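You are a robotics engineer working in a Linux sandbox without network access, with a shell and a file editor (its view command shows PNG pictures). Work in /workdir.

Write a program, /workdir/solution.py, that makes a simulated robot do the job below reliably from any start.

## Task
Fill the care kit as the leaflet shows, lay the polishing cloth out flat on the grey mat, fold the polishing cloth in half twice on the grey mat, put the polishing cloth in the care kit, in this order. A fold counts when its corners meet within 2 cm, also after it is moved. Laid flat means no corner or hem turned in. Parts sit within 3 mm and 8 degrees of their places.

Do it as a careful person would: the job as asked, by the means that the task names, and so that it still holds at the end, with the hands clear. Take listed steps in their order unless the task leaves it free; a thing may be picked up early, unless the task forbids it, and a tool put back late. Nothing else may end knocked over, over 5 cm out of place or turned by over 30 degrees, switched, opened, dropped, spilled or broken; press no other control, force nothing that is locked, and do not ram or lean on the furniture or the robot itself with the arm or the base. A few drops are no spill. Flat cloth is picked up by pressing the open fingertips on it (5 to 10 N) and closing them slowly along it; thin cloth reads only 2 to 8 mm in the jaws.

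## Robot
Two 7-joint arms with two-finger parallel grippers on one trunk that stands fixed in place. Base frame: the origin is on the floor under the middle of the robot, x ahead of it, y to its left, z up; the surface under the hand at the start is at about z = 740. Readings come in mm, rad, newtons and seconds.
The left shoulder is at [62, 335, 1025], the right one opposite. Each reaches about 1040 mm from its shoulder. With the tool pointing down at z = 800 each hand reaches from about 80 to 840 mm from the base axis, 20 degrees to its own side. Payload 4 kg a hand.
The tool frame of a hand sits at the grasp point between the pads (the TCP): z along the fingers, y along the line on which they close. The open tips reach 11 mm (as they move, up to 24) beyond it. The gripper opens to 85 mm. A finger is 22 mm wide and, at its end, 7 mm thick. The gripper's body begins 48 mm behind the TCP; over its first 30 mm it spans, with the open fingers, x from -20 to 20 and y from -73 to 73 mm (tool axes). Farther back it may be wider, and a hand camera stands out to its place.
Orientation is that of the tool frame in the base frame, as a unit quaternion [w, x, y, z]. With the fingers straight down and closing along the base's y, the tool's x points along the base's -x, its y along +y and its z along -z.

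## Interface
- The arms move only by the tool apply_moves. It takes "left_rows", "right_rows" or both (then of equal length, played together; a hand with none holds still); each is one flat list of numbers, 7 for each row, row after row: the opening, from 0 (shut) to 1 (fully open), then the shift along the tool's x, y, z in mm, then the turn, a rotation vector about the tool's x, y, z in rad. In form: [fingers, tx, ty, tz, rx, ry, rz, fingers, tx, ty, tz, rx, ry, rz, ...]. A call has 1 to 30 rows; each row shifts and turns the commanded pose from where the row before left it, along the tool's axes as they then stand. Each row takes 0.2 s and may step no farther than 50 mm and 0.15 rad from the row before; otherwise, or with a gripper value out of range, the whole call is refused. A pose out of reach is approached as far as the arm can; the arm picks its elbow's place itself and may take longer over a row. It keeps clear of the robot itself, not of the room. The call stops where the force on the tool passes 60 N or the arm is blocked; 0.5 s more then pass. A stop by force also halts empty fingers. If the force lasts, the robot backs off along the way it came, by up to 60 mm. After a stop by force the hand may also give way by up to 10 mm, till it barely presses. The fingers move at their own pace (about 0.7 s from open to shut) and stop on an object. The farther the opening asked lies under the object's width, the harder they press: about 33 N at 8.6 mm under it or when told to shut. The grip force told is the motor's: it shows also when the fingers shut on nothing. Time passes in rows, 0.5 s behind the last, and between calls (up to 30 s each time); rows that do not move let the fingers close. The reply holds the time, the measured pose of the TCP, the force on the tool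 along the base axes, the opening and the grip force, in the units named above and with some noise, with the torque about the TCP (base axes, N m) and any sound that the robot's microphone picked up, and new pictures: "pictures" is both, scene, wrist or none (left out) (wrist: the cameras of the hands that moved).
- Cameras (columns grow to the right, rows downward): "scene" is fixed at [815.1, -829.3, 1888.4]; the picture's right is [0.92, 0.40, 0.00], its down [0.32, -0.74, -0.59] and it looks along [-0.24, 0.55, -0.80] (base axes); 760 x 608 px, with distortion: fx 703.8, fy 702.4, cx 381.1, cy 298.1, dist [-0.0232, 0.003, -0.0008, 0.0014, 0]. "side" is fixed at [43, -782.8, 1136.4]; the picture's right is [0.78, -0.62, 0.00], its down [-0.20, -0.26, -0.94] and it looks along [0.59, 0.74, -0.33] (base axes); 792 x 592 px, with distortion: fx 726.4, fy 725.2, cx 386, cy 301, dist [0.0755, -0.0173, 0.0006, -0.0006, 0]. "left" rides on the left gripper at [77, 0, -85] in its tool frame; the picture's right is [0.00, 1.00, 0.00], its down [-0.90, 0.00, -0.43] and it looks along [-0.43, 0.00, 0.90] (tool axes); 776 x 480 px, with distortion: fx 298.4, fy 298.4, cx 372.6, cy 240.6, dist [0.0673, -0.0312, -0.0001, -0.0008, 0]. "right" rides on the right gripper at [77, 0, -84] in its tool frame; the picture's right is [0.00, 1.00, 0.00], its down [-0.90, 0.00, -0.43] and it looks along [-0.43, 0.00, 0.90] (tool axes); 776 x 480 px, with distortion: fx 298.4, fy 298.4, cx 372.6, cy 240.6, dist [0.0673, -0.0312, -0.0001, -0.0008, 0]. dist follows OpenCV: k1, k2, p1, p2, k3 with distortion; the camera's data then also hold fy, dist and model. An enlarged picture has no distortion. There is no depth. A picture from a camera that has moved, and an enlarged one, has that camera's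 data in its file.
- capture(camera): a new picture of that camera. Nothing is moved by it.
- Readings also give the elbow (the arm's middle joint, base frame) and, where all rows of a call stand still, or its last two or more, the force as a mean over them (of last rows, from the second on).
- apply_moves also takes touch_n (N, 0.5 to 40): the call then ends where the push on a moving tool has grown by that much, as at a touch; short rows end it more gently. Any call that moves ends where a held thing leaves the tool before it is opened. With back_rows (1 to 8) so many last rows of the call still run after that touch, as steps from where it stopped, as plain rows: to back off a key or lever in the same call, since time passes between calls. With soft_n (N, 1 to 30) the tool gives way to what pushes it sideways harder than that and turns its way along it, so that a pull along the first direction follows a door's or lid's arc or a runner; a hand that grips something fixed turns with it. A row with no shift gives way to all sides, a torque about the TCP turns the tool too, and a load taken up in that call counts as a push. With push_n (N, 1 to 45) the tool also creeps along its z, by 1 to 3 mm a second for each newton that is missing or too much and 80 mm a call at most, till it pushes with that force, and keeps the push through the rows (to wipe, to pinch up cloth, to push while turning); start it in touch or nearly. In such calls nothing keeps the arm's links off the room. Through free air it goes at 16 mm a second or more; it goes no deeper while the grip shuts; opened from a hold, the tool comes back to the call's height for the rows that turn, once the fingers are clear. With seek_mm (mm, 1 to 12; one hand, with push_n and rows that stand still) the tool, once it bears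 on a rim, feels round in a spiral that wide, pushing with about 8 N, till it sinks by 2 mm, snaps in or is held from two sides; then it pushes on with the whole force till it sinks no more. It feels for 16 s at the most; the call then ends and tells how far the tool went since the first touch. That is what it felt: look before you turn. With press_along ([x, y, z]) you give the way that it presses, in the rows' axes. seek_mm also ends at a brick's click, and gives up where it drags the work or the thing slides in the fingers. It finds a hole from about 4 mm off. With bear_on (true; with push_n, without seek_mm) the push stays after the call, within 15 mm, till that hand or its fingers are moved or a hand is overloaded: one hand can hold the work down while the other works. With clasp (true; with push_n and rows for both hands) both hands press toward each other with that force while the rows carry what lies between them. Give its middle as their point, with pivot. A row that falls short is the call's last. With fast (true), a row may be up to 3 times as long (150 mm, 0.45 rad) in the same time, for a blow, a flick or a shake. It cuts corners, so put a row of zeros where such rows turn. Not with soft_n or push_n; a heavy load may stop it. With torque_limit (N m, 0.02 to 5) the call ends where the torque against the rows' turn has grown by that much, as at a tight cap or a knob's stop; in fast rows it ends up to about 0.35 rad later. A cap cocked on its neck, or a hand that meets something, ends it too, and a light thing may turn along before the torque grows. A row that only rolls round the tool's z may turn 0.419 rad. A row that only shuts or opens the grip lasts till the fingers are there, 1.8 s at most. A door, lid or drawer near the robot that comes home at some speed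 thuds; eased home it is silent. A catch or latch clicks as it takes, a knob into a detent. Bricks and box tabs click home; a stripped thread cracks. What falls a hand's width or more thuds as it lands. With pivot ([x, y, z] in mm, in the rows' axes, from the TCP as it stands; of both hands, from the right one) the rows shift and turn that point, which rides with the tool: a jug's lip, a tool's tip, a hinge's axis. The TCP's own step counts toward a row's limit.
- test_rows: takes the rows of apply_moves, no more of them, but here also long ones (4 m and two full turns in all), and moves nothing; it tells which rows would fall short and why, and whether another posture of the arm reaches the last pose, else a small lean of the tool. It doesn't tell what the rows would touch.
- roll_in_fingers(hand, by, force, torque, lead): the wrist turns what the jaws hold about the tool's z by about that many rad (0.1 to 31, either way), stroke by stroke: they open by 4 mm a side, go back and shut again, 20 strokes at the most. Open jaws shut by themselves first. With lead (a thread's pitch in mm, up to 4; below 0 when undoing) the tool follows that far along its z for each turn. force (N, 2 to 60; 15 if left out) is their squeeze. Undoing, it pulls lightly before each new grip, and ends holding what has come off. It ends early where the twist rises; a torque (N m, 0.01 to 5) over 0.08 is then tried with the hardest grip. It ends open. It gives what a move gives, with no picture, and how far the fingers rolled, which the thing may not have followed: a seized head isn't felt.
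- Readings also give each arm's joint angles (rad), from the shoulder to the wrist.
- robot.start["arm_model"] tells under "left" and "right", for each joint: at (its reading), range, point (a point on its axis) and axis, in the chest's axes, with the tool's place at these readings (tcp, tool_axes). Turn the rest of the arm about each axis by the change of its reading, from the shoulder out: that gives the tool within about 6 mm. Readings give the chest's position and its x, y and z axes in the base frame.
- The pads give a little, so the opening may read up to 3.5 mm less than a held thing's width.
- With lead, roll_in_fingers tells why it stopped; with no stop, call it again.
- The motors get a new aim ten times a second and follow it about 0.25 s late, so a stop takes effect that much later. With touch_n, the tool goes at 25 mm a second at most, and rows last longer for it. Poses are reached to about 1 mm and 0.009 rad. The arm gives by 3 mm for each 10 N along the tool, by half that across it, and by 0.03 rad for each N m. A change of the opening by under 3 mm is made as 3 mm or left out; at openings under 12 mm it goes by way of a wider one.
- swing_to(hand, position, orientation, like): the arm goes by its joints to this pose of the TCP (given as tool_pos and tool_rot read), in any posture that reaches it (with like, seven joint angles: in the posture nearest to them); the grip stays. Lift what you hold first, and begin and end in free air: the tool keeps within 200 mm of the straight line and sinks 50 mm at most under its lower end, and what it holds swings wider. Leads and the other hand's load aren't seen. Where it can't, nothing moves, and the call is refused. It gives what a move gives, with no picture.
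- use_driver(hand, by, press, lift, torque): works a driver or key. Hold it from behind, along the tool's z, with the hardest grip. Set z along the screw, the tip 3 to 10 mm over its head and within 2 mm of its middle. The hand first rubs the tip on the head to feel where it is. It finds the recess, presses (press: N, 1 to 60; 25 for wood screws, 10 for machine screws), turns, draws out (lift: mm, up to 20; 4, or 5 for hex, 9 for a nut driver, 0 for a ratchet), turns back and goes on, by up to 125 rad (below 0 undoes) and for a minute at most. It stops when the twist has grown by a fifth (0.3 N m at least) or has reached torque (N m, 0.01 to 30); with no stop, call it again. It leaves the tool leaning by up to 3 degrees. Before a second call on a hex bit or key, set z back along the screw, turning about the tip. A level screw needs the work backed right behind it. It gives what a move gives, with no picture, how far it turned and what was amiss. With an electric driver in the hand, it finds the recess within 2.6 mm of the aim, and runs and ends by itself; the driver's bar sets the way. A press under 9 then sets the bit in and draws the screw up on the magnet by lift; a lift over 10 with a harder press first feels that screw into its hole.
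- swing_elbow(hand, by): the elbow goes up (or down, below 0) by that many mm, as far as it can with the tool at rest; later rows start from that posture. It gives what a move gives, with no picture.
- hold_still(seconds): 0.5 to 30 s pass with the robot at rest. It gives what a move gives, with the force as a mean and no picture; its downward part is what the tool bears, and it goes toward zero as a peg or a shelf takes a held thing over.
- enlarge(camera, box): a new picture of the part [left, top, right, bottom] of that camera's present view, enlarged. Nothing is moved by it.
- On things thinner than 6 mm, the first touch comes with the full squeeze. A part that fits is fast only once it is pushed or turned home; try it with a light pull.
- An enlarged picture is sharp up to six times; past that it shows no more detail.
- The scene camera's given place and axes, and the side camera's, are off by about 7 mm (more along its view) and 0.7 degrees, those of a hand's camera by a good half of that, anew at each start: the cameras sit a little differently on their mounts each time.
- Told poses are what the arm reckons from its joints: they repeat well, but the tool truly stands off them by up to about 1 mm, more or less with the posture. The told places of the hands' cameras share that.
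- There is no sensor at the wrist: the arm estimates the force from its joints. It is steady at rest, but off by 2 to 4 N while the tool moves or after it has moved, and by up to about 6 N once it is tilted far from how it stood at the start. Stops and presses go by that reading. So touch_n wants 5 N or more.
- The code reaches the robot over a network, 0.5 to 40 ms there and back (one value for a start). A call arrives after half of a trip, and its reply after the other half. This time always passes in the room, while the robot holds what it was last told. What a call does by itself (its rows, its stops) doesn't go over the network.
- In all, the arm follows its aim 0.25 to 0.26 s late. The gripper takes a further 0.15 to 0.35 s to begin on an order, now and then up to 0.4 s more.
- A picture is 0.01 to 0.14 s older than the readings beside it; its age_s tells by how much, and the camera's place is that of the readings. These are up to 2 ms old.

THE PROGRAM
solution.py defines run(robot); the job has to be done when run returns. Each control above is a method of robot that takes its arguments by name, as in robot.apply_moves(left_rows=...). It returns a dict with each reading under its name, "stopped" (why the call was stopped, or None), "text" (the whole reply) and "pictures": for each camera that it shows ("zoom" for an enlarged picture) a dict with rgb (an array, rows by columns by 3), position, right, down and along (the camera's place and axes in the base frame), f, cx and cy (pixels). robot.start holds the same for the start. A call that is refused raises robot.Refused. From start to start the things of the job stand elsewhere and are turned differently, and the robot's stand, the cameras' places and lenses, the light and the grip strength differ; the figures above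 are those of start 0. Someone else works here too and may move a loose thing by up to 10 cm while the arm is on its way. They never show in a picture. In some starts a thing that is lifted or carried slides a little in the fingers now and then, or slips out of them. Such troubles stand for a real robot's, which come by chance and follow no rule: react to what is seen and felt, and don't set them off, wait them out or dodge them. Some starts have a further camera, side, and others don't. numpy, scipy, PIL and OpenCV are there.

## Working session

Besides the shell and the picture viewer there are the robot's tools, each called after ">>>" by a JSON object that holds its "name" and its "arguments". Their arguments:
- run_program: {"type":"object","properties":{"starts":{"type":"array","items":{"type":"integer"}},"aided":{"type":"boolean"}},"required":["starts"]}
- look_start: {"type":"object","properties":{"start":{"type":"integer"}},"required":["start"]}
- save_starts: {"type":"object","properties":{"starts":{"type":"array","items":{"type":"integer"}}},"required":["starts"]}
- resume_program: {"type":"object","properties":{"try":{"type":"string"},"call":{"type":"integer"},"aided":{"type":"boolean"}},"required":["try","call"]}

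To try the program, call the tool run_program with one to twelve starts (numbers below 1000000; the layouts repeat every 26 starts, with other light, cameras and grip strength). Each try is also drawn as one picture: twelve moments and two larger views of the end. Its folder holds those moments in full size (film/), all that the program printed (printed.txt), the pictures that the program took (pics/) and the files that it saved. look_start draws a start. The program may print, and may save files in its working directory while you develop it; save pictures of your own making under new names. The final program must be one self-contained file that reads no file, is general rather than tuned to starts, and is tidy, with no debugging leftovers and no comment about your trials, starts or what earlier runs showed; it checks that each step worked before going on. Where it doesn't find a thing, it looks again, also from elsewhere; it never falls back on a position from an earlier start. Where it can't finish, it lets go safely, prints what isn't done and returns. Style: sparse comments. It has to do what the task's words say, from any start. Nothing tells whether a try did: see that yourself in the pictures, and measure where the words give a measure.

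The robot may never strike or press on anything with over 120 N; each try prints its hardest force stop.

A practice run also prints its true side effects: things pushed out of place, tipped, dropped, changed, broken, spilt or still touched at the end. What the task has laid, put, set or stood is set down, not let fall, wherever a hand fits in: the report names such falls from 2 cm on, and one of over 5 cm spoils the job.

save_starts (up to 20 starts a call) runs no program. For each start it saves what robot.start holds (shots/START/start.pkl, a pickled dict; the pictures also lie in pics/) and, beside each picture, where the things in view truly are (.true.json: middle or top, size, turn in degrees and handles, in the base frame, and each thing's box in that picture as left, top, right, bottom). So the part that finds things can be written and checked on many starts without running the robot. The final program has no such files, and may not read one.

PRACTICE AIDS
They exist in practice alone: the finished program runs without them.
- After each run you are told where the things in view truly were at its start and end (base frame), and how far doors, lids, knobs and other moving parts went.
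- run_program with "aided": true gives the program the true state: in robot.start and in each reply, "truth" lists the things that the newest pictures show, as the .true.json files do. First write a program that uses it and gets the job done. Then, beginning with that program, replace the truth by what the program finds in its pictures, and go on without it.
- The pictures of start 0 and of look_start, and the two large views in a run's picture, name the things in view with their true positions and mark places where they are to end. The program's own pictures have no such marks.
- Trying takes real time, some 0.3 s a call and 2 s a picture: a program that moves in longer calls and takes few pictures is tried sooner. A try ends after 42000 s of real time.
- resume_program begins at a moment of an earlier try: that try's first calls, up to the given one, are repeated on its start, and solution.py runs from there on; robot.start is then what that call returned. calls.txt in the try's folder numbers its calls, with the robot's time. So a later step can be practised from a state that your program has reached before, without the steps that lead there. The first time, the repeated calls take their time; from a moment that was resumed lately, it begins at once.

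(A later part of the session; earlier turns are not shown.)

```bash
cd /workdir; cat src/e_cloth_sight.py src/f_arms.py
```

```text
# ---------------------------------------------------------------- seeing the cloth

CLOTH, CLOTH_SIZE = TABLE + 1, 300.0

Tip = namedtuple("Tip", "place index angle inward")


def yellowness(rgb):
    return (rgb[..., :2].min(2) - rgb[..., 2]) / (rgb.max(2) + 10)


def cloth_mask(views, chart):
    """Where every view that has a clear look shows yellow."""
    least = np.full(chart.points.shape[:2], np.inf)
    for view in views:
        tone = view.sample(yellowness(cv2.GaussianBlur(view.rgb, (0, 0), 0.7)), chart.points)
        least = np.minimum(least, np.where(view.sample(view.clear, chart.points) > 0.99, tone, np.inf))
    least[np.isinf(least)] = 0
    disc = cv2.getStructuringElement(cv2.MORPH_ELLIPSE, (11, 11))
    core = cv2.dilate(cv2.erode(np.uint8(least > 0.36), np.ones((3, 3))), disc, iterations=2)
    return cv2.morphologyEx(core & (least > 0.2), cv2.MORPH_CLOSE, disc)


class Outline:
    """The cloth's rim as seen from above: a point every millimetre, counter-clockwise."""

    def __init__(self, views, centre, azimuth=0.0):
        chart = Chart(centre, (340, 460), 1.0)
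        rims = cv2.findContours(cloth_mask(views, chart), cv2.RETR_EXTERNAL, cv2.CHAIN_APPROX_NONE)[0]
        rim = max(rims, key=cv2.contourArea, default=None)
        self.area = 0.0 if rim is None else cv2.contourArea(rim) / CLOTH_SIZE ** 2
        if self.area < 0.04:
            raise Trouble("the cloth is not to be seen")
        rim = ndimage.gaussian_filter1d(rim[:, 0].astype(float), 1.2, axis=0, mode="wrap")
        points = chart.place(rim[:, 1], rim[:, 0]) - UP
        if np.cross(points, np.roll(points, -1, 0))[:, 2].sum() < 0:
            points = points[::-1]
        run = np.cumsum(np.linalg.norm(points - np.roll(points, 1, 0), axis=1))
        self.points = np.stack([np.interp(np.arange(int(run[-1])), run, p, period=run[-1]) for p in points.T], 1)
        self.centre = self.points.mean(0)

        # Sides and corners of the box-like shape, from the far left corner round by the left side.
        self.azimuth = azimuth + wrap(cv2.minAreaRect(self.points[:, :2].astype(np.float32))[2] - azimuth, 90)
        ends = [int(np.argmax(self.points @ heading(self.azimuth + 45 + 90 * k))) for k in range(4)]
        self.corners = self.points[ends]
        self.sides = [self.between(a, b) for a, b in zip(ends, np.roll(ends, -1))]
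        self.lengths = np.linalg.norm(self.corners - np.roll(self.corners, -1, 0), axis=1)

    def between(self, first, last):
        return np.roll(self.points, -first, 0)[:(last - first) % len(self.points) + 1]

    def middle(self, side):
        points = self.sides[side]
        return points[len(points) // 2]

    def tips(self, scale=18):
        ahead, behind = (np.roll(self.points, s, 0) - self.points for s in (-scale, scale))
        angle = np.degrees(np.arctan2(np.cross(ahead, behind)[:, 2], (ahead * behind).sum(1))) % 360
        sharpest = ndimage.minimum_filter1d(angle, 2 * scale, mode="wrap")
        return [Tip(self.points[i], i, angle[i], unit(unit(ahead[i]) + unit(behind[i])))
                for i in np.flatnonzero((angle == sharpest) & (angle < 128))]

    def ends(self, ahead):
        """Left and right end of the far (1) or near (-1) edge; a ripple's tip stands out ahead, not aside."""
        return [self.points[np.argmax(self.points @ heading(self.azimuth + SIDE[hand] * (90 - 28 * ahead)))] for hand in HANDS]

    def line(self, side):
        """A point on the side's middle part and the unit vector along it."""
        points = self.sides[side]
        points = points[len(points) // 5:len(points) - len(points) // 5]
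        return points.mean(0), unit(np.arange(len(points)) @ (points - points.mean(0)))

    def missing(self, corner):
        """From where the corner should be to the nearest point of the rim."""
        (a, u), (b, v) = self.line(corner - 1), self.line(corner)
        due = a + u * np.cross(b - a, v)[2] / np.cross(u, v)[2]
        return due, min(self.points - due, key=norm)

    def is_open(self):
        """All four corners are out; ripples may remain."""
        return self.area > 0.83 and self.lengths.min() > 225

    def is_sharp(self, corner):
        return any(tip.angle < 112 and norm(tip.place - self.corners[corner]) < 5 for tip in self.tips())

    def is_flat(self):
        return self.area > 0.92 and self.lengths.min() > 277 and all(map(self.is_sharp, range(4)))


# ---------------------------------------------------------------- motion

SHOULDER = {"left": vec(62, 335, 1025), "right": vec(62, -335, 1025)}
WRIST, WRIST_RANGE = 309.5, (285, 706)
EASY_JOINTS = [-0.3, 0.5, -0.8, 1.8, 0.6, 0.9, -0.9]

Pose = namedtuple("Pose", "place axes width", defaults=(None, None, None))


class Blocked(Trouble):
    """A move was stopped by force or fell short."""


class Slipped(Trouble):
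    """What was held is no longer in the fingers."""


def touching(point, axes, width=0.0):
    """The pose that puts the lowest edge of the fingertips at the point."""
    rise = 11 * abs(axes[2, 0]) + (width / 2 + 5) * abs(axes[2, 1])
    shift = level(axes[:, 0]) * 6 * np.clip(axes[2, 0] * 4, -1, 1)
    return Pose(point - axes[:, 2] * tip_length(width) + UP * rise + shift, axes, width)


def stretch(hand, pose):
    return norm(pose.place - WRIST * pose.axes[:, 2] - SHOULDER[hand])


def in_reach(hand, pose):
    return WRIST_RANGE[0] < stretch(hand, pose) < WRIST_RANGE[1]


def least_lean(hand, point, azimuth, least):
    return next((lean for lean in range(least, 60, 2) if stretch(hand, touching(point, aim(azimuth, lean))) < WRIST_RANGE[1]), 60)


class Arms:
    """Moves the hands through legs: dicts of hand -> Pose, with optional "step" (mm a row) and "rows"."""

    def __init__(self, robot):
        self.robot, self.reply = robot, robot.start
        self.mounts = {hand: np.zeros(6) for hand in HANDS}
        self.goal = {hand: self.pose(hand) for hand in HANDS}

    def read(self, hand, name):
        return self.reply[f"{hand}_{name}"]

    def pose(self, hand):
        w, x, y, z = self.read(hand, "tool_rot")
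        return Pose(vec(*self.read(hand, "tool_pos")), Rotation.from_quat([x, y, z, w]).as_matrix(),
                    min(self.read(hand, "grip_width"), 85.0))

    def moved(self, hand, shift, width=None):
        return Pose(self.goal[hand].place + shift, None, width)

    def split(self, legs, step):
        now = {hand: self.goal[hand] for hand in HANDS if any(hand in leg for leg in legs)}
        path = []
        for leg in legs:
            end = {hand: Pose(*(a if b is None else b for a, b in zip(now[hand], leg.get(hand, Pose())))) for hand in now}
            spin = {hand: Rotation.from_matrix(now[hand].axes.T @ end[hand].axes).as_rotvec() for hand in now}
            count = math.ceil(max([leg.get("rows", 1)] + [norm(v) / 0.14 for v in spin.values()]
                                  + [norm(end[hand].place - now[hand].place) / leg.get("step", step) for hand in now]))
            for s in np.arange(1, count + 1) / count:
                path.append({hand: Pose(a.place + (end[hand].place - a.place) * s,
                                        a.axes @ Rotation.from_rotvec(spin[hand] * s).as_matrix(),
                                        a.width + (end[hand].width - a.width) * s) for hand, a in now.items()})
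            now = end
        return path

    def rows(self, path):
        rows = {}
        for hand in path[0]:
            last, flat = self.goal[hand], []
            for pose in (entry[hand] for entry in path):
                flat += [np.clip(pose.width / 85, 0, 1), *(last.axes.T @ (pose.place - last.place)),
                         *Rotation.from_matrix(last.axes.T @ pose.axes).as_rotvec()]
                last = pose
            rows[hand + "_rows"] = [float(v) for v in flat]
        return rows

    def resync(self, hands, exact):
        """Takes the measured pose for the commanded one; unless exact, only where they clearly differ."""
        for hand in hands:
            goal, now = self.goal[hand], self.pose(hand)
            turned = Rotation.from_matrix(goal.axes.T @ now.axes).magnitude() > 0.015
            self.goal[hand] = Pose(now.place, now.axes if exact or turned else goal.axes, goal.width)

    def go(self, *legs, step=45.0, holding=(), **options):
        """Plays the legs; True if they ran to the end, False if a touch ended them."""
        path, setbacks = self.split(legs, step), 0
        while path:
            batch = path[:30]
            self.reply = self.robot.apply_moves(**self.rows(batch), **options)
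            self.goal.update(batch[-1])
            stopped = self.reply["stopped"] or ""
            short = re.search(r"out of reach.*?row (\d+)", self.reply["text"])
            if stopped or short or "push_n" in options:
                self.resync(batch[0], "now the measured" in self.reply["text"])
            row = re.search(r"row (\d+)", stopped) or short
            if stopped and row:
                for hand, pose in batch[min(int(row[1]), len(batch)) - 1].items():
                    self.goal[hand] = self.goal[hand]._replace(width=pose.width)
            for hand in holding:
                if not self.holds(hand):
                    raise Slipped(f"the {hand} hand lost its hold")
            if stopped and "left the tool" not in stopped:
                if "touch_n" in options or "push_n" in options:
                    return False
                raise Blocked(stopped)
            if not row:
                path = path[30:]
                continue
            setbacks += 1
            if setbacks > 6:
                raise Blocked("a pose is out of reach")
            path = path[int(row[1]) - bool(stopped):]
            if path:
                path = self.split([path[0]], step) + path[1:]
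        return True

    def holds(self, hand):
        return self.read(hand, "grip_width") > 0.5

    def tension(self):
        return (self.read("right", "contact_force")[1] - self.read("left", "contact_force")[1]) / 2

    def look(self, *legs, free=True, **options):
        """Moves, lets the arms settle and gives the views of the hands that moved."""
        hands = [hand for hand in HANDS if any(hand in leg for leg in legs)]
        path = self.split(legs + ({hands[0]: Pose()},), options.pop("step", 45.0))
        if len(path) > 30:
            self.go(*path[:-1], **options)
            path = path[-1:]
        self.go(*path, pictures="wrist", **options)
        self.resync([hand for hand in hands if free and norm(self.pose(hand).place - self.goal[hand].place) > 2], False)
        pictures = self.reply["pictures"]
        return {hand: View(pictures.get(hand) or self.robot.capture(camera=hand)["pictures"][hand],
                           self.mounts[hand], self.pose(hand)) for hand in hands}

    def at_ease(self, hand):
        """The elbow is up or a little out, and neither shoulder nor wrist is bent backward."""
        now, joints = self.pose(hand), self.read(hand, "joint angles")
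        line = unit(now.place - WRIST * now.axes[:, 2] - SHOULDER[hand])
        out, elbow = unit(np.cross(UP, line)), self.read(hand, "elbow") - SHOULDER[hand]
        swivel = math.degrees(math.atan2(SIDE[hand] * elbow @ out, elbow @ np.cross(line, out)))
        return -15 < swivel < 45 and joints[1] > 0 and joints[5] > 0 and abs(joints[6] - EASY_JOINTS[6]) < 2

    def swing(self, hand, pose):
        """Takes the arm to the pose in its easy posture; False where it can't get there that way."""
        x, y, z, w = Rotation.from_matrix(pose.axes).as_quat().tolist()
        try:
            self.reply = self.robot.swing_to(hand=hand, position=pose.place.tolist(), orientation=[w, x, y, z], like=EASY_JOINTS)
        except self.robot.Refused:
            return False
        self.goal[hand] = self.goal[hand]._replace(place=pose.place, axes=pose.axes)
        if self.reply["stopped"]:
            self.resync([hand], True)
        return not self.reply["stopped"]

    def ease(self):
        for hand in HANDS:
            if not self.at_ease(hand) and not self.swing(hand, self.goal[hand]):
                with contextlib.suppress(self.robot.Refused):
                    self.reply = self.robot.swing_elbow(hand=hand, by=400)

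    def facing(self, hand, azimuth):
        """Legs that roll the upright hand to the azimuth by the way that unwinds the wrist."""
        now = bearing(self.goal[hand].axes[:, 0])
        wound = -SIDE[hand] * math.degrees(self.read(hand, "joint angles")[6])
        change = min((wrap(azimuth - now) + k for k in (0, 360, -360)), key=lambda c: abs(wound + c))
        return [{hand: Pose(None, aim(now + change * s))} for s in (0.5, 1)]
```

```bash
cd /workdir; cat src/h_cloth.py; cat dev/w0.py dev/w1.py dev/mk.sh dev/mkr.sh
```

```text
# ---------------------------------------------------------------- handling the cloth

def abreast(points, azimuth, tilt=0.0, width=0.0):
    """Both hands leaning toward each other, closing along the azimuth, tilted that way too."""
    return {hand: touching(point, turn(heading(azimuth - 90), tilt) @ aim(azimuth - 90 * SIDE[hand], 24 + 2 * SIDE[hand]), width)
            for hand, point in points.items()}


def either_side(centre, azimuth, half):
    return {hand: centre + heading(azimuth + 90) * SIDE[hand] * half for hand in HANDS}


class Folder:
    """A fold is made by pinching both ends of its line, lifting, and drawing the hanging halves down flat."""

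    CORNER_PINCH = 38

    def __init__(self, arms, mat, kit):
        self.arms, self.mat, self.kit = arms, mat, kit
        self.chance = np.random.default_rng(0)

    def look(self, *legs, azimuth=0.0):
        back = max(-120, 510 - self.mat.x)
        above = {hand: Pose(self.mat.at(back, SIDE[hand] * 115, TABLE + 260), aim(0, 22), 85) for hand in HANDS}
        views = self.arms.look(*legs, above)
        self.arms.ease()
        return Outline(views.values(), self.mat.at(z=CLOTH + 1), azimuth)

    def aside(self, hand):
        return {hand: Pose(self.mat.at(-110, SIDE[hand] * 430, TABLE + 260), aim(0, 20), 85)}

    def lifted(self, height, hands=HANDS):
        return {hand: self.arms.moved(hand, UP * height) for hand in hands}

    def pinch(self, grip, width, *approach, press=3.2):
        """Presses the open tips on the cloth and shuts them slowly; grip(height, opening) gives the poses."""
        arms, hands = self.arms, list(grip(0, 0))
        closing = np.linspace(width, 13, int((width - 13) / 6) + 1)[1:]
        arms.go(*approach, grip(14, width))
        arms.go(*(grip(z, width) for z in (5, 0, -press, -press)), *(grip(-press, w) for w in closing), grip(-2, 0), grip(-2, 0))
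        return all(arms.holds(hand) for hand in hands)

    def unpinch(self, grip, width):
        """Opens the tips on the cloth, which smooths the pleat out again."""
        openings = [0, 0, *np.linspace(0, width, int(width / 10) + 1)[1:], width, width]
        self.arms.go(*(grip(-1.4, w) for w in openings), *(grip(z, width) for z in (4, 13, 31)))

    # Laying flat

    def corner_grip(self, hand, tip, sense):
        """Pinch point, closing direction and tool axes at a tip, or None where the hand can't work."""
        edge = bearing(tip.inward) + 25 * sense
        point = tip.place + heading(edge) * 31.5 + heading(edge - 90 * sense) * 12
        x, y = self.mat.local(point)
        azimuth = wrap(edge + 90 * SIDE[hand])
        lean = least_lean(hand, point + UP * 40, azimuth, 20 if x > 110 else 10)
        axes = aim(azimuth, lean)
        if abs(azimuth) > 80 or lean > 50 or not (-215 < x < 175 and -175 < y < 330 and in_reach(hand, touching(point, axes))):
            return None
        return point, heading(edge), axes

    def best_edge(self, cloth):
        """The two tips most likely to be neighbouring corners that the hands can take side by side."""
        best, tips = (4.0, None), cloth.tips()
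        for first in tips:
            for last in tips:
                rim = len(cloth.between(first.index, last.index))
                way = last.place - first.place
                if not (rim < 345 and norm(way) > 190 and abs(way[1]) > 0.55 * norm(way)):
                    continue
                sense = int(np.sign(way[1]))
                ends = dict(zip(HANDS, (last, first)[::sense]))
                grips = {hand: self.corner_grip(hand, ends[hand], sense * SIDE[hand]) for hand in HANDS}
                passed = sum(tip.angle < 110 for tip in tips if 0 < (tip.index - first.index) % len(cloth.points) < rim - 1)
                doubt = (abs(rim - 290) / 25 + max(0, rim - norm(way) - 45) / 15 + abs(way[0]) / 150 + passed
                         + sum(max(0, abs(tip.angle - 90) - 8) for tip in ends.values()) / 20)
                if all(grips.values()) and doubt < best[0]:
                    best = doubt, grips
        return best[1]

    def spread(self, grips):
        """Lifts the cloth by one edge, pulls that taut and draws the cloth down over the mat."""
        arms, mat, width = self.arms, self.mat, self.CORNER_PINCH
        span = norm(grips["left"][0] - grips["right"][0])
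        drift = np.clip((span - 232) / 2 / width, 0, 0.5)

        def grip(z, w):
            return {hand: touching(point + edge * drift * (width - w) + UP * z, axes, w) for hand, (point, edge, axes) in grips.items()}

        def apart(x, z, half, lean=20, w=0):
            return {hand: touching(mat.at(x, SIDE[hand] * half, TABLE + z), aim(mat.yaw, lean), w) for hand in HANDS}

        if not self.pinch(grip, width, grip(100, width)):
            raise Slipped("a corner was missed")
        half = min(span / 2, 94)
        arms.go(self.lifted(40), apart(-70, 220, half - 4), apart(-170, 305, half), {**apart(-170, 305, half), "rows": 3}, holding=HANDS)
        slack = arms.tension()
        while half < 118 and arms.tension() - slack < 3:
            half += 3
            arms.go(apart(-170, 305, half), {**apart(-170, 305, half), "rows": 2}, holding=HANDS)
        lean = max(least_lean(hand, mat.at(120, SIDE[hand] * (half + 25), TABLE + 30), mat.yaw, 20) for hand in HANDS)
        arms.go(apart(-165, 275, half), apart(-60, 170, half), apart(40, 70, half), apart(95, 16, half, lean),
                {**apart(120, 6, half, lean), "step": 10}, step=35, holding=HANDS)
        self.unpinch(lambda z, w: apart(120, z, half + w / 2, lean, w), width + 12)

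    def stroke(self, strokes, depth=1.8):
        """Draws the shut fingertips over the cloth; strokes: hand -> (start, shift)."""
        axes = {hand: aim(0, max(least_lean(hand, point + UP * 30, 0, 12) for point in (start, start + shift)))
                for hand, (start, shift) in strokes.items()}
        rows = 3 + int(max(norm(shift) for _, shift in strokes.values()) / 10)

        def at(share, z):
            return {hand: touching(start + shift * share + UP * z, axes[hand], 0) for hand, (start, shift) in strokes.items()}

        self.arms.go(at(0, 25), {**at(0, -depth), "step": 9}, at(0, -depth), {**at(1, -depth), "rows": rows}, at(1, -depth),
                     {**at(1, 25), "step": 10})

    def tug(self, cloth, ahead):
        """Pulls the far (1) or near (-1) corners outward, each by what its two sides lack."""
        left, right = cloth.ends(ahead)
        across, lack = unit(left - right), max(0, CLOTH_SIZE + 1 - norm(left - right))
        out = np.cross(across, UP) * ahead
        self.stroke({hand: (corner - out * 9 - across * SIDE[hand] * 11,
                            across * SIDE[hand] * lack / 2 + out * np.clip(CLOTH_SIZE - 2 - length, 2, 24))
                     for hand, corner, length in zip(HANDS, (left, right), cloth.lengths[[0, 2]])})

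    def untuck(self, cloth, corner, on_top):
        """A corner turned under rolls out when the cloth over it is drawn inward; one turned over is drawn outward."""
        due, gap = cloth.missing(corner)
        hand = HANDS[corner > 1]
        self.stroke({hand: (due + gap * 1.7, -gap * 1.7) if on_top else (due + gap * 2 + unit(gap) * 20, gap * 2 + unit(gap) * 12)})

    def trail(self, hand):
        """Lets the cloth hang from one hand and draws it down along the mat's diagonal."""
        arms, other = self.arms, HANDS[hand == "left"]
        end, way = self.mat.at(105, SIDE[hand] * 115, CLOTH), heading(SIDE[hand] * 45)
        azimuth = -SIDE[hand] * 30

        def at(back, z, w=0):
            point = end - way * (back - w / 2) + UP * z
            return {hand: touching(point, aim(azimuth, least_lean(hand, level(point, CLOTH + max(z, 40)), azimuth, 15 + int(z / 16))), w)}

        high = max(arms.goal[hand].place[2], TABLE + 200)
        arms.go({other: Pose(level(arms.goal[other].place, high))}, self.aside(other))
        arms.go({hand: Pose(level(arms.goal[hand].place, high))}, at(340, 330), at(380, 410), {**at(380, 410), "rows": 3},
                at(250, 270), at(60, 65), at(20, 16), {**at(0, 5), "step": 10}, step=35, holding=[hand])
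        self.unpinch(lambda z, w: at(0, z, w), self.CORNER_PINCH + 8)

    def shake_out(self, cloth):
        """Hangs the cloth from one tip, which undoes its folds."""
        options = [(hand, grip) for tip in cloth.tips() for hand in HANDS for sense in (1, -1)
                   for grip in [self.corner_grip(hand, tip, sense)] if grip]
        x, y = self.kit.local(cloth.centre)
        if y < 115:
            hand, point = "right", self.kit.at(np.clip(x, -220, -85), np.clip(y, -55, 55), KIT_FLOOR + 2)
            axes = aim(self.kit.yaw, 10)
        elif options:
            hand, (point, _, axes) = options[self.chance.integers(len(options))]
        else:
            hand, point = "left", cloth.centre
            axes = aim(0, least_lean(hand, point + UP * 40, 0, 20))

        def grip(z, w):
            return {hand: touching(point + UP * z, axes, w)}

        width = self.CORNER_PINCH - self.chance.integers(12)
        self.arms.go(self.aside(HANDS[hand == "left"]))
        if not self.pinch(grip, width, grip(120, width)):
            raise Slipped("the cloth was missed")
        self.trail(hand)

    def put_down(self):
        """After a mishap: lays down whatever still hangs in a hand."""
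        arms = self.arms
        held = [hand for hand in HANDS if arms.goal[hand].width < 1 and arms.holds(hand)]
        arms.go({hand: Pose(width=20) for hand in HANDS if hand not in held[:1]}, {hand: Pose() for hand in HANDS})
        if held:
            self.trail(held[0])
        arms.go(self.lifted(60))

    def smooth(self, cloth):
        """Works the ripples and turned corners out of a cloth that lies open."""
        untucked = 0
        for _ in range(7):
            if not cloth.is_open() or abs(self.mat.local(cloth.corners)).max() > MAT_HALF + 10:
                break
            gaps = [norm(cloth.missing(corner)[1]) for corner in range(4)]
            blunt = [corner for corner in range(4) if gaps[corner] > 12 and not cloth.is_sharp(corner)]
            if blunt and cloth.area > 0.9 and cloth.lengths.min() > 255 and untucked < 3:
                self.untuck(cloth, blunt[0], untucked == 1)
                untucked += 1
            elif cloth.lengths[3] < 290:
                self.tug(cloth, 1)
            elif cloth.lengths[1] < 292:
                self.tug(cloth, -1)
            elif cloth.lengths.min() < 287:
                self.tug(cloth, 1 if self.mat.local(cloth.corners)[:, 0].min() < -172 else -1)
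            else:
                break
            cloth = self.look()
        return cloth

    def flatten(self, rounds=14):
        """Gives the outline of the cloth once it lies flat on the mat."""
        cloth, before = self.look(), 0.0
        for _ in range(rounds):
            try:
                grips = self.best_edge(cloth)
                if grips and (cloth.area > before + 0.04 or cloth.is_open()):
                    before = cloth.area
                    self.spread(grips)
                else:
                    before = 0.0
                    self.shake_out(cloth)
            except Slipped:
                before = 0.0
                self.put_down()
            cloth = self.smooth(self.look())
            if cloth.is_flat():
                return cloth
        raise Trouble("the cloth would not lie flat")

    # Folding

    def lay(self, grip, length, lead):
        """Draws the hanging fold down; grip(distance from the end, height, share of the way) gives the poses."""
        self.arms.go(grip(length + lead, length + 6, 0), grip(length + lead * 0.55, length - 16, 0.1), grip(length - 4, length - 26, 0.2),
                     grip(length / 2 + 2, 0.43 * length, 0.55), grip(15, 10, 1), {**grip(0, 4, 1), "step": 10}, step=20, holding=HANDS)

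        def opened(back, z):
            return {hand: pose._replace(width=14) for hand, pose in grip(back, z, 1).items()}

        self.arms.go({**opened(0, 8), "rows": 3}, {**opened(-34, 24), "step": 12}, opened(-20, 120))

    def lay_square(self, end, azimuth, half, length, lead, most_tilt, clearance):
        way = heading(azimuth)

        def tilts(centre):
            return [tilt for tilt in range(0, 56, 2) if all(
                in_reach(*item) for item in abreast(either_side(centre, azimuth, half), azimuth, tilt).items())] or [30]

        first = min(tilts(end + way * (length + lead) + UP * (length + clearance)))
        last = min(most_tilt, max(tilts(end - way * 34 + UP * 20)))

        def grip(back, z, share):
            return abreast(either_side(end + way * back + UP * z, azimuth, half), azimuth, first + (last - first) * share)

        self.arms.go(grip(length + lead, length + clearance, 0), step=30, holding=HANDS)
        self.lay(grip, length, lead)

    def fold_once(self, cloth, width=42, shift=0.0, taut=137.5):
        """Gives the outline of the strip."""
        arms, mat = self.arms, self.mat
        near, far = cloth.middle(1), cloth.middle(3)
        way = unit(far - near)
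        points = {hand: point + np.cross(way, UP) * shift for hand, point in zip(HANDS, (far - way * 13, near + way * 13))}
        lean = least_lean("left", points["left"] + UP * 100, bearing(way), 10)
        leans = {"left": lean, "right": max(5, lean - 22)}

        def grip(z, w):
            return {hand: touching(points[hand] + UP * z, aim(bearing(way), leans[hand]), w) for hand in HANDS}

        beside = {hand: pose._replace(place=pose.place + vec(0, SIDE[hand] * 100, 0)) for hand, pose in grip(140, width).items()}
        if not self.pinch(grip, width, beside, grip(60, width)):
            raise Slipped("an edge was missed")
        half, drag = min(taut, norm(points["left"] - points["right"]) / 2 + 3), -70
        end = vec(mat.x - 50, np.clip(70, mat.y - 5, mat.y + 120), CLOTH)
        tilts = {"left": (25, 42), "right": (0, 32)}

        def hang(back, z, share):
            return {hand: touching(point, turn(heading(drag - 90), np.interp(share, (0, 1), tilts[hand])) @ aim(drag + 90, leans[hand]))
                    for hand, point in either_side(end + heading(drag) * back + UP * z, drag, half).items()}

        arms.go(self.lifted(110), hang(182, 150, 0), step=35, holding=HANDS)
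        self.lay(hang, 132, 50)
        return self.look({hand: arms.moved(hand, vec(0, SIDE[hand] * 80, 40)) for hand in HANDS}, azimuth=drag + 90)

    def overhang(self, views, point, azimuth):
        """How far the strip reaches ahead of and behind a point on its open side."""
        chart = Chart(point + heading(azimuth + 90) * 8, (190, 26), 1.0, azimuth)
        rows = np.flatnonzero(cloth_mask(views, chart).sum(1) > 3)
        return (rows[-1] - 190, 190 - rows[0]) if len(rows) else (0, 0)

    def fold_twice(self, strip, width=42, bare=0.0, inset=6.2, bearing_laid=45, lead=80):
        """Gives the outline of the square.

        Pressing fingers drag only the layer they touch, so at the open side they take the lower one by its bare hem.
        """
        arms, mat = self.arms, self.mat
        folded, free = strip.middle(0), strip.middle(2)
        across = unit(folded - free)
        azimuth = bearing(across) - 90
        left, right = folded - across * 12 + UP, free + across * inset

        def grip(z, w):
            return abreast({"left": left + UP * z, "right": right + UP * z}, azimuth, 0, w)

        def push(inward, z):
            return abreast({"right": right + across * inward + UP * z}, azimuth, 0, width)

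        approach = [grip(70, width)]
        if bare:
            approach += [{**grip(20, width), **push(9, 14)}, {**push(9, -0.3), "step": 7}, push(9, -0.3), {**push(9 + bare, -0.3), "rows": 3},
                         push(9 + bare, -0.3), push(9 + bare, 10)]
        if not self.pinch(grip, width, *approach):
            raise Slipped("the strip was missed")
        views = arms.look({"right": Pose()}, free=False)
        self.overhang([views["right"]], right, azimuth)
        half, length = norm(left - right) / 2, (CLOTH_SIZE - width) / 2
        arms.go({hand: arms.moved(hand, vec(-25, 0, length + 15)) for hand in HANDS}, step=25, holding=HANDS)
        self.note("hang")
        centre = vec(np.clip(590, mat.x - 85, mat.x - 20), np.clip(20, mat.y - 85, mat.y + 85), CLOTH)
        self.lay_square(centre - heading(bearing_laid) * (length - 75), bearing_laid, half, length, lead, 44, 22)
        return self.look(azimuth=bearing_laid)

    def note(self, tag):
        pass

    def excess(self, square):
        """How far the loose corners stand out beyond a true quarter, lengthwise and sideways, and the frame for that."""
        point, along = square.line(1)
        frame = Frame(*point[:2], bearing(along) + 90)
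        x, y = frame.local(square.points).T
        far, right = x[y < y.min() + 35].max(), y[x > x.max() - 35].min()
        return frame, far, right, far - CLOTH_SIZE / 2, y[x > x.max() - 35].max() - right - CLOTH_SIZE / 2

    def shove(self, hand, edge, azimuth, distance):
        """Ploughs an edge toward the robot with the fingertips' lowest corners on the ground."""
        axes = aim(azimuth, least_lean(hand, edge + heading(azimuth) * 20 + UP * 50, azimuth, 14))

        def at(x, z):
            return {hand: touching(edge + heading(azimuth) * (x + 4.5) + UP * z, axes, 12)}

        self.arms.go(at(8, 45), {**at(8, -1), "step": 12}, at(8, -1), {**at(-distance, -1), "step": 4}, at(-distance, -1),
                     at(5 - distance, 0), {**at(10 - distance, 30), "step": 12})

    def square_up(self, square):
        frame, far, right, long, wide = self.excess(square)
        self.shove("right", frame.at(far, right + 13), frame.yaw, max(long, 0) + 2)
        self.note("along")
        self.arms.go({"right": Pose(self.mat.at(-120, -160, TABLE + 200), aim(0, 22))})
        self.shove("left" if frame.yaw > 25 else "right", frame.at(CLOTH_SIZE / 2 - 14, right), frame.yaw - 90, max(wide, 0) + 2)
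        return self.look(self.lifted(40), azimuth=square.azimuth)

    def stow(self, square, side=0, pin=46, half=61):
        """One finger of each hand pins the square while the other ploughs its folded edge up against it."""
        arms, kit, width = self.arms, self.kit, pin + 14
        point, across = square.line(side)
        frame = Frame(*point[:2], bearing(across) + 90)
        x, y = frame.local(square.points).T
        centre = (y[x < pin].min() + y[x < pin].max()) / 2

        def grip(z, w):
            tilt = min(14, math.degrees(math.asin(3 / max(w, 3))))
            return abreast(either_side(frame.at(pin - w / 2, centre, CLOTH + z), frame.yaw, half), frame.yaw, tilt, w)

        if not self.pinch(grip, width, abreast(either_side(frame.at(0, centre, CLOTH + 110), frame.yaw, half + 25), frame.yaw, 0, width), grip(35, width)):
            raise Slipped("the folded cloth was missed")
        self.note("plough")
        length = CLOTH_SIZE / 2 - pin
        arms.go({hand: arms.moved(hand, heading(frame.yaw) * 40 + UP * (length + 42)) for hand in HANDS}, step=30, holding=HANDS)
        self.note("hang")
        self.lay_square(kit.at(-192, 0, KIT_FLOOR + 1), kit.yaw, half, length, 30, 28, 45)
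        arms.go(self.lifted(60), {**self.aside("left"), "right": Pose(kit.at(-215, 0, TABLE + 200), aim(kit.yaw, 25), 85)})
        return Outline([arms.look({"right": Pose()})["right"]], kit.at(-150, 0, KIT_FLOOR + 4), kit.yaw)


def ints(a): return np.round(a).astype(int).tolist()
def tc():
    c = TRUTH['polishing cloth']; return np.array(c['own_corners'], float), c
def cloth_truth():
    C, c = tc(); P = C[:, :2]
    return f"T {ints(P)} open={c['lies_open']} top={c['top_z']:.0f} max={max(norm(a - b) for a in P for b in P):.0f}"
def traced(cls, name, after=None):
    old = getattr(cls, name)
    def new(self, *a, **k):
        if after is None: log(f"[{self.arms.robot.n}] t={self.arms.reply['t']} {name}")
        r = old(self, *a, **k)
        if after: after(self, r, *a, **k)
        return r
    setattr(cls, name, new)
def widths(arms): return ' '.join(f"{h[0]}={arms.read(h, 'grip_width')}/{arms.read(h, 'finger_force'):.0f}" for h in HANDS)
def seen(self, o, *a, **k): log(f"  [{self.arms.robot.n}] see A={o.area:.3f} L={ints(o.lengths)} tips={[int(t.angle) for t in o.tips()]}", cloth_truth())
for name in ('spread', 'tug', 'shake_out', 'put_down', 'fold_once', 'fold_twice', 'stow', 'flatten', 'untuck', 'square_up'): traced(Folder, name)
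traced(Folder, 'look', seen); traced(Folder, 'stow', seen)
traced(Folder, 'pinch', lambda self, r, grip, width, *a, **k: log('   pinch', width, widths(self.arms)))
def over(self, r, views, point, az):
    d = (tc()[0] - point) @ heading(az); log('   overhang', ints(r), 'true far up/low', ints(d[[2, 3]]), 'near up/low', ints(-d[[1, 0]]))
traced(Folder, 'overhang', over)
def posture(self, r, *a, **k):
    log('   ease' if not a else '   swing', r, self.reply['t'], *[np.array(self.read(h, 'joint angles')) for h in HANDS])
_swing = Arms.swing
def swing(self, hand, pose):
    t, q = self.reply['t'], np.array(self.read(hand, 'joint angles')); r = _swing(self, hand, pose)
    log('   swing', hand[0], r, '%.1fs' % (self.reply['t'] - t), q, np.array(self.read(hand, 'joint angles'))); return r
Arms.swing = swing
traced(Folder, 'excess', lambda self, r, sq: log('   excess', ints(r[0]), ints(r[3:])))
def survey(arms):
    high = {h: Pose(vec(520, SIDE[h] * 230, TABLE + 330), aim(0, 28), 85) for h in HANDS}
    for h in HANDS:
        if not arms.swing(h, high[h]): arms.go({h: Pose(level(arms.goal[h].place, TABLE + 320))}, *arms.facing(h, 0))
    views = arms.look(high)
    mat = find_mat(list(views.values())); kit = find_kit(views["right"], vec(700, -300, 0), (250, 250)); views = list(views.items())
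    for az, y in ((-60, 40), (60, -20)):
        views += arms.look({"right": Pose(kit.at(-110, y, TABLE + 150), aim(az, 25)), "left": Pose(mat.at(-110, 200 + az, TABLE + 230), aim(-az, 25))}).items()
    mat, kit, e = calibrate(views, arms.mounts, mat, kit); log('cal', ints(mat), TRUTH['grey mat_top']['top'], arms.mounts)
    return mat, kit
def note(self, tag):
    log('   ', tag, widths(self.arms), 'ten %.1f' % self.arms.tension(), ints(tc()[0]))
    if tag == 'plough':
        self.arms.go({h: Pose() for h in HANDS}, pictures='wrist')
Folder.note = note
def run(robot):
    robot = Spy(robot); arms = Arms(robot); mat, kit = survey(arms); f = Folder(arms, mat, kit); k = STARTS.index(startno()) if startno() in STARTS else 0
    v1, v2 = [(dict(shift=3.5), dict(width=42)), (dict(shift=0), dict(width=42, bare=9)), (dict(shift=3.5, width=30), dict(width=50)), (dict(shift=0), dict(width=50, bare=9))][k % 4]
    log(v1, v2)
    try:
        square = f.fold_twice(f.fold_once(f.flatten(1), **v1), **v2)
        if k >= 4: square = f.square_up(square)
        f.excess(square)
        f.stow(square)
    except Trouble as e:
        log('TROUBLE', repr(e)); say(arms, 'trouble', *HANDS); arms.go({h: Pose() for h in HANDS}, pictures='both')
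STARTS = [156, 157, 158, 159, 160, 161, 162, 164, 167, 171, 175, 178]
#!/bin/bash
cd /workdir; cat src/[a-h]_*.py dev/spy.py dev/w0.py "$@" > solution.py; python -m pyflakes solution.py 2>/dev/null | head
#!/bin/bash
# dev/mkr.sh source_run experiment.py : builds a resume experiment
cd /workdir; n=$(ls runs | tail -1 | cut -c1-3); cat src/[a-h]_*.py dev/spy.py dev/w0.py dev/v0.py "$2" > solution.py
echo "FIRST = $((10#$n + 1))" >> solution.py; echo "CAL = \"$(grep -h '^cal' runs/$1/log.txt | head -1)\"" >> solution.py; python -c "compile(open('solution.py').read(),'s','exec')"
```

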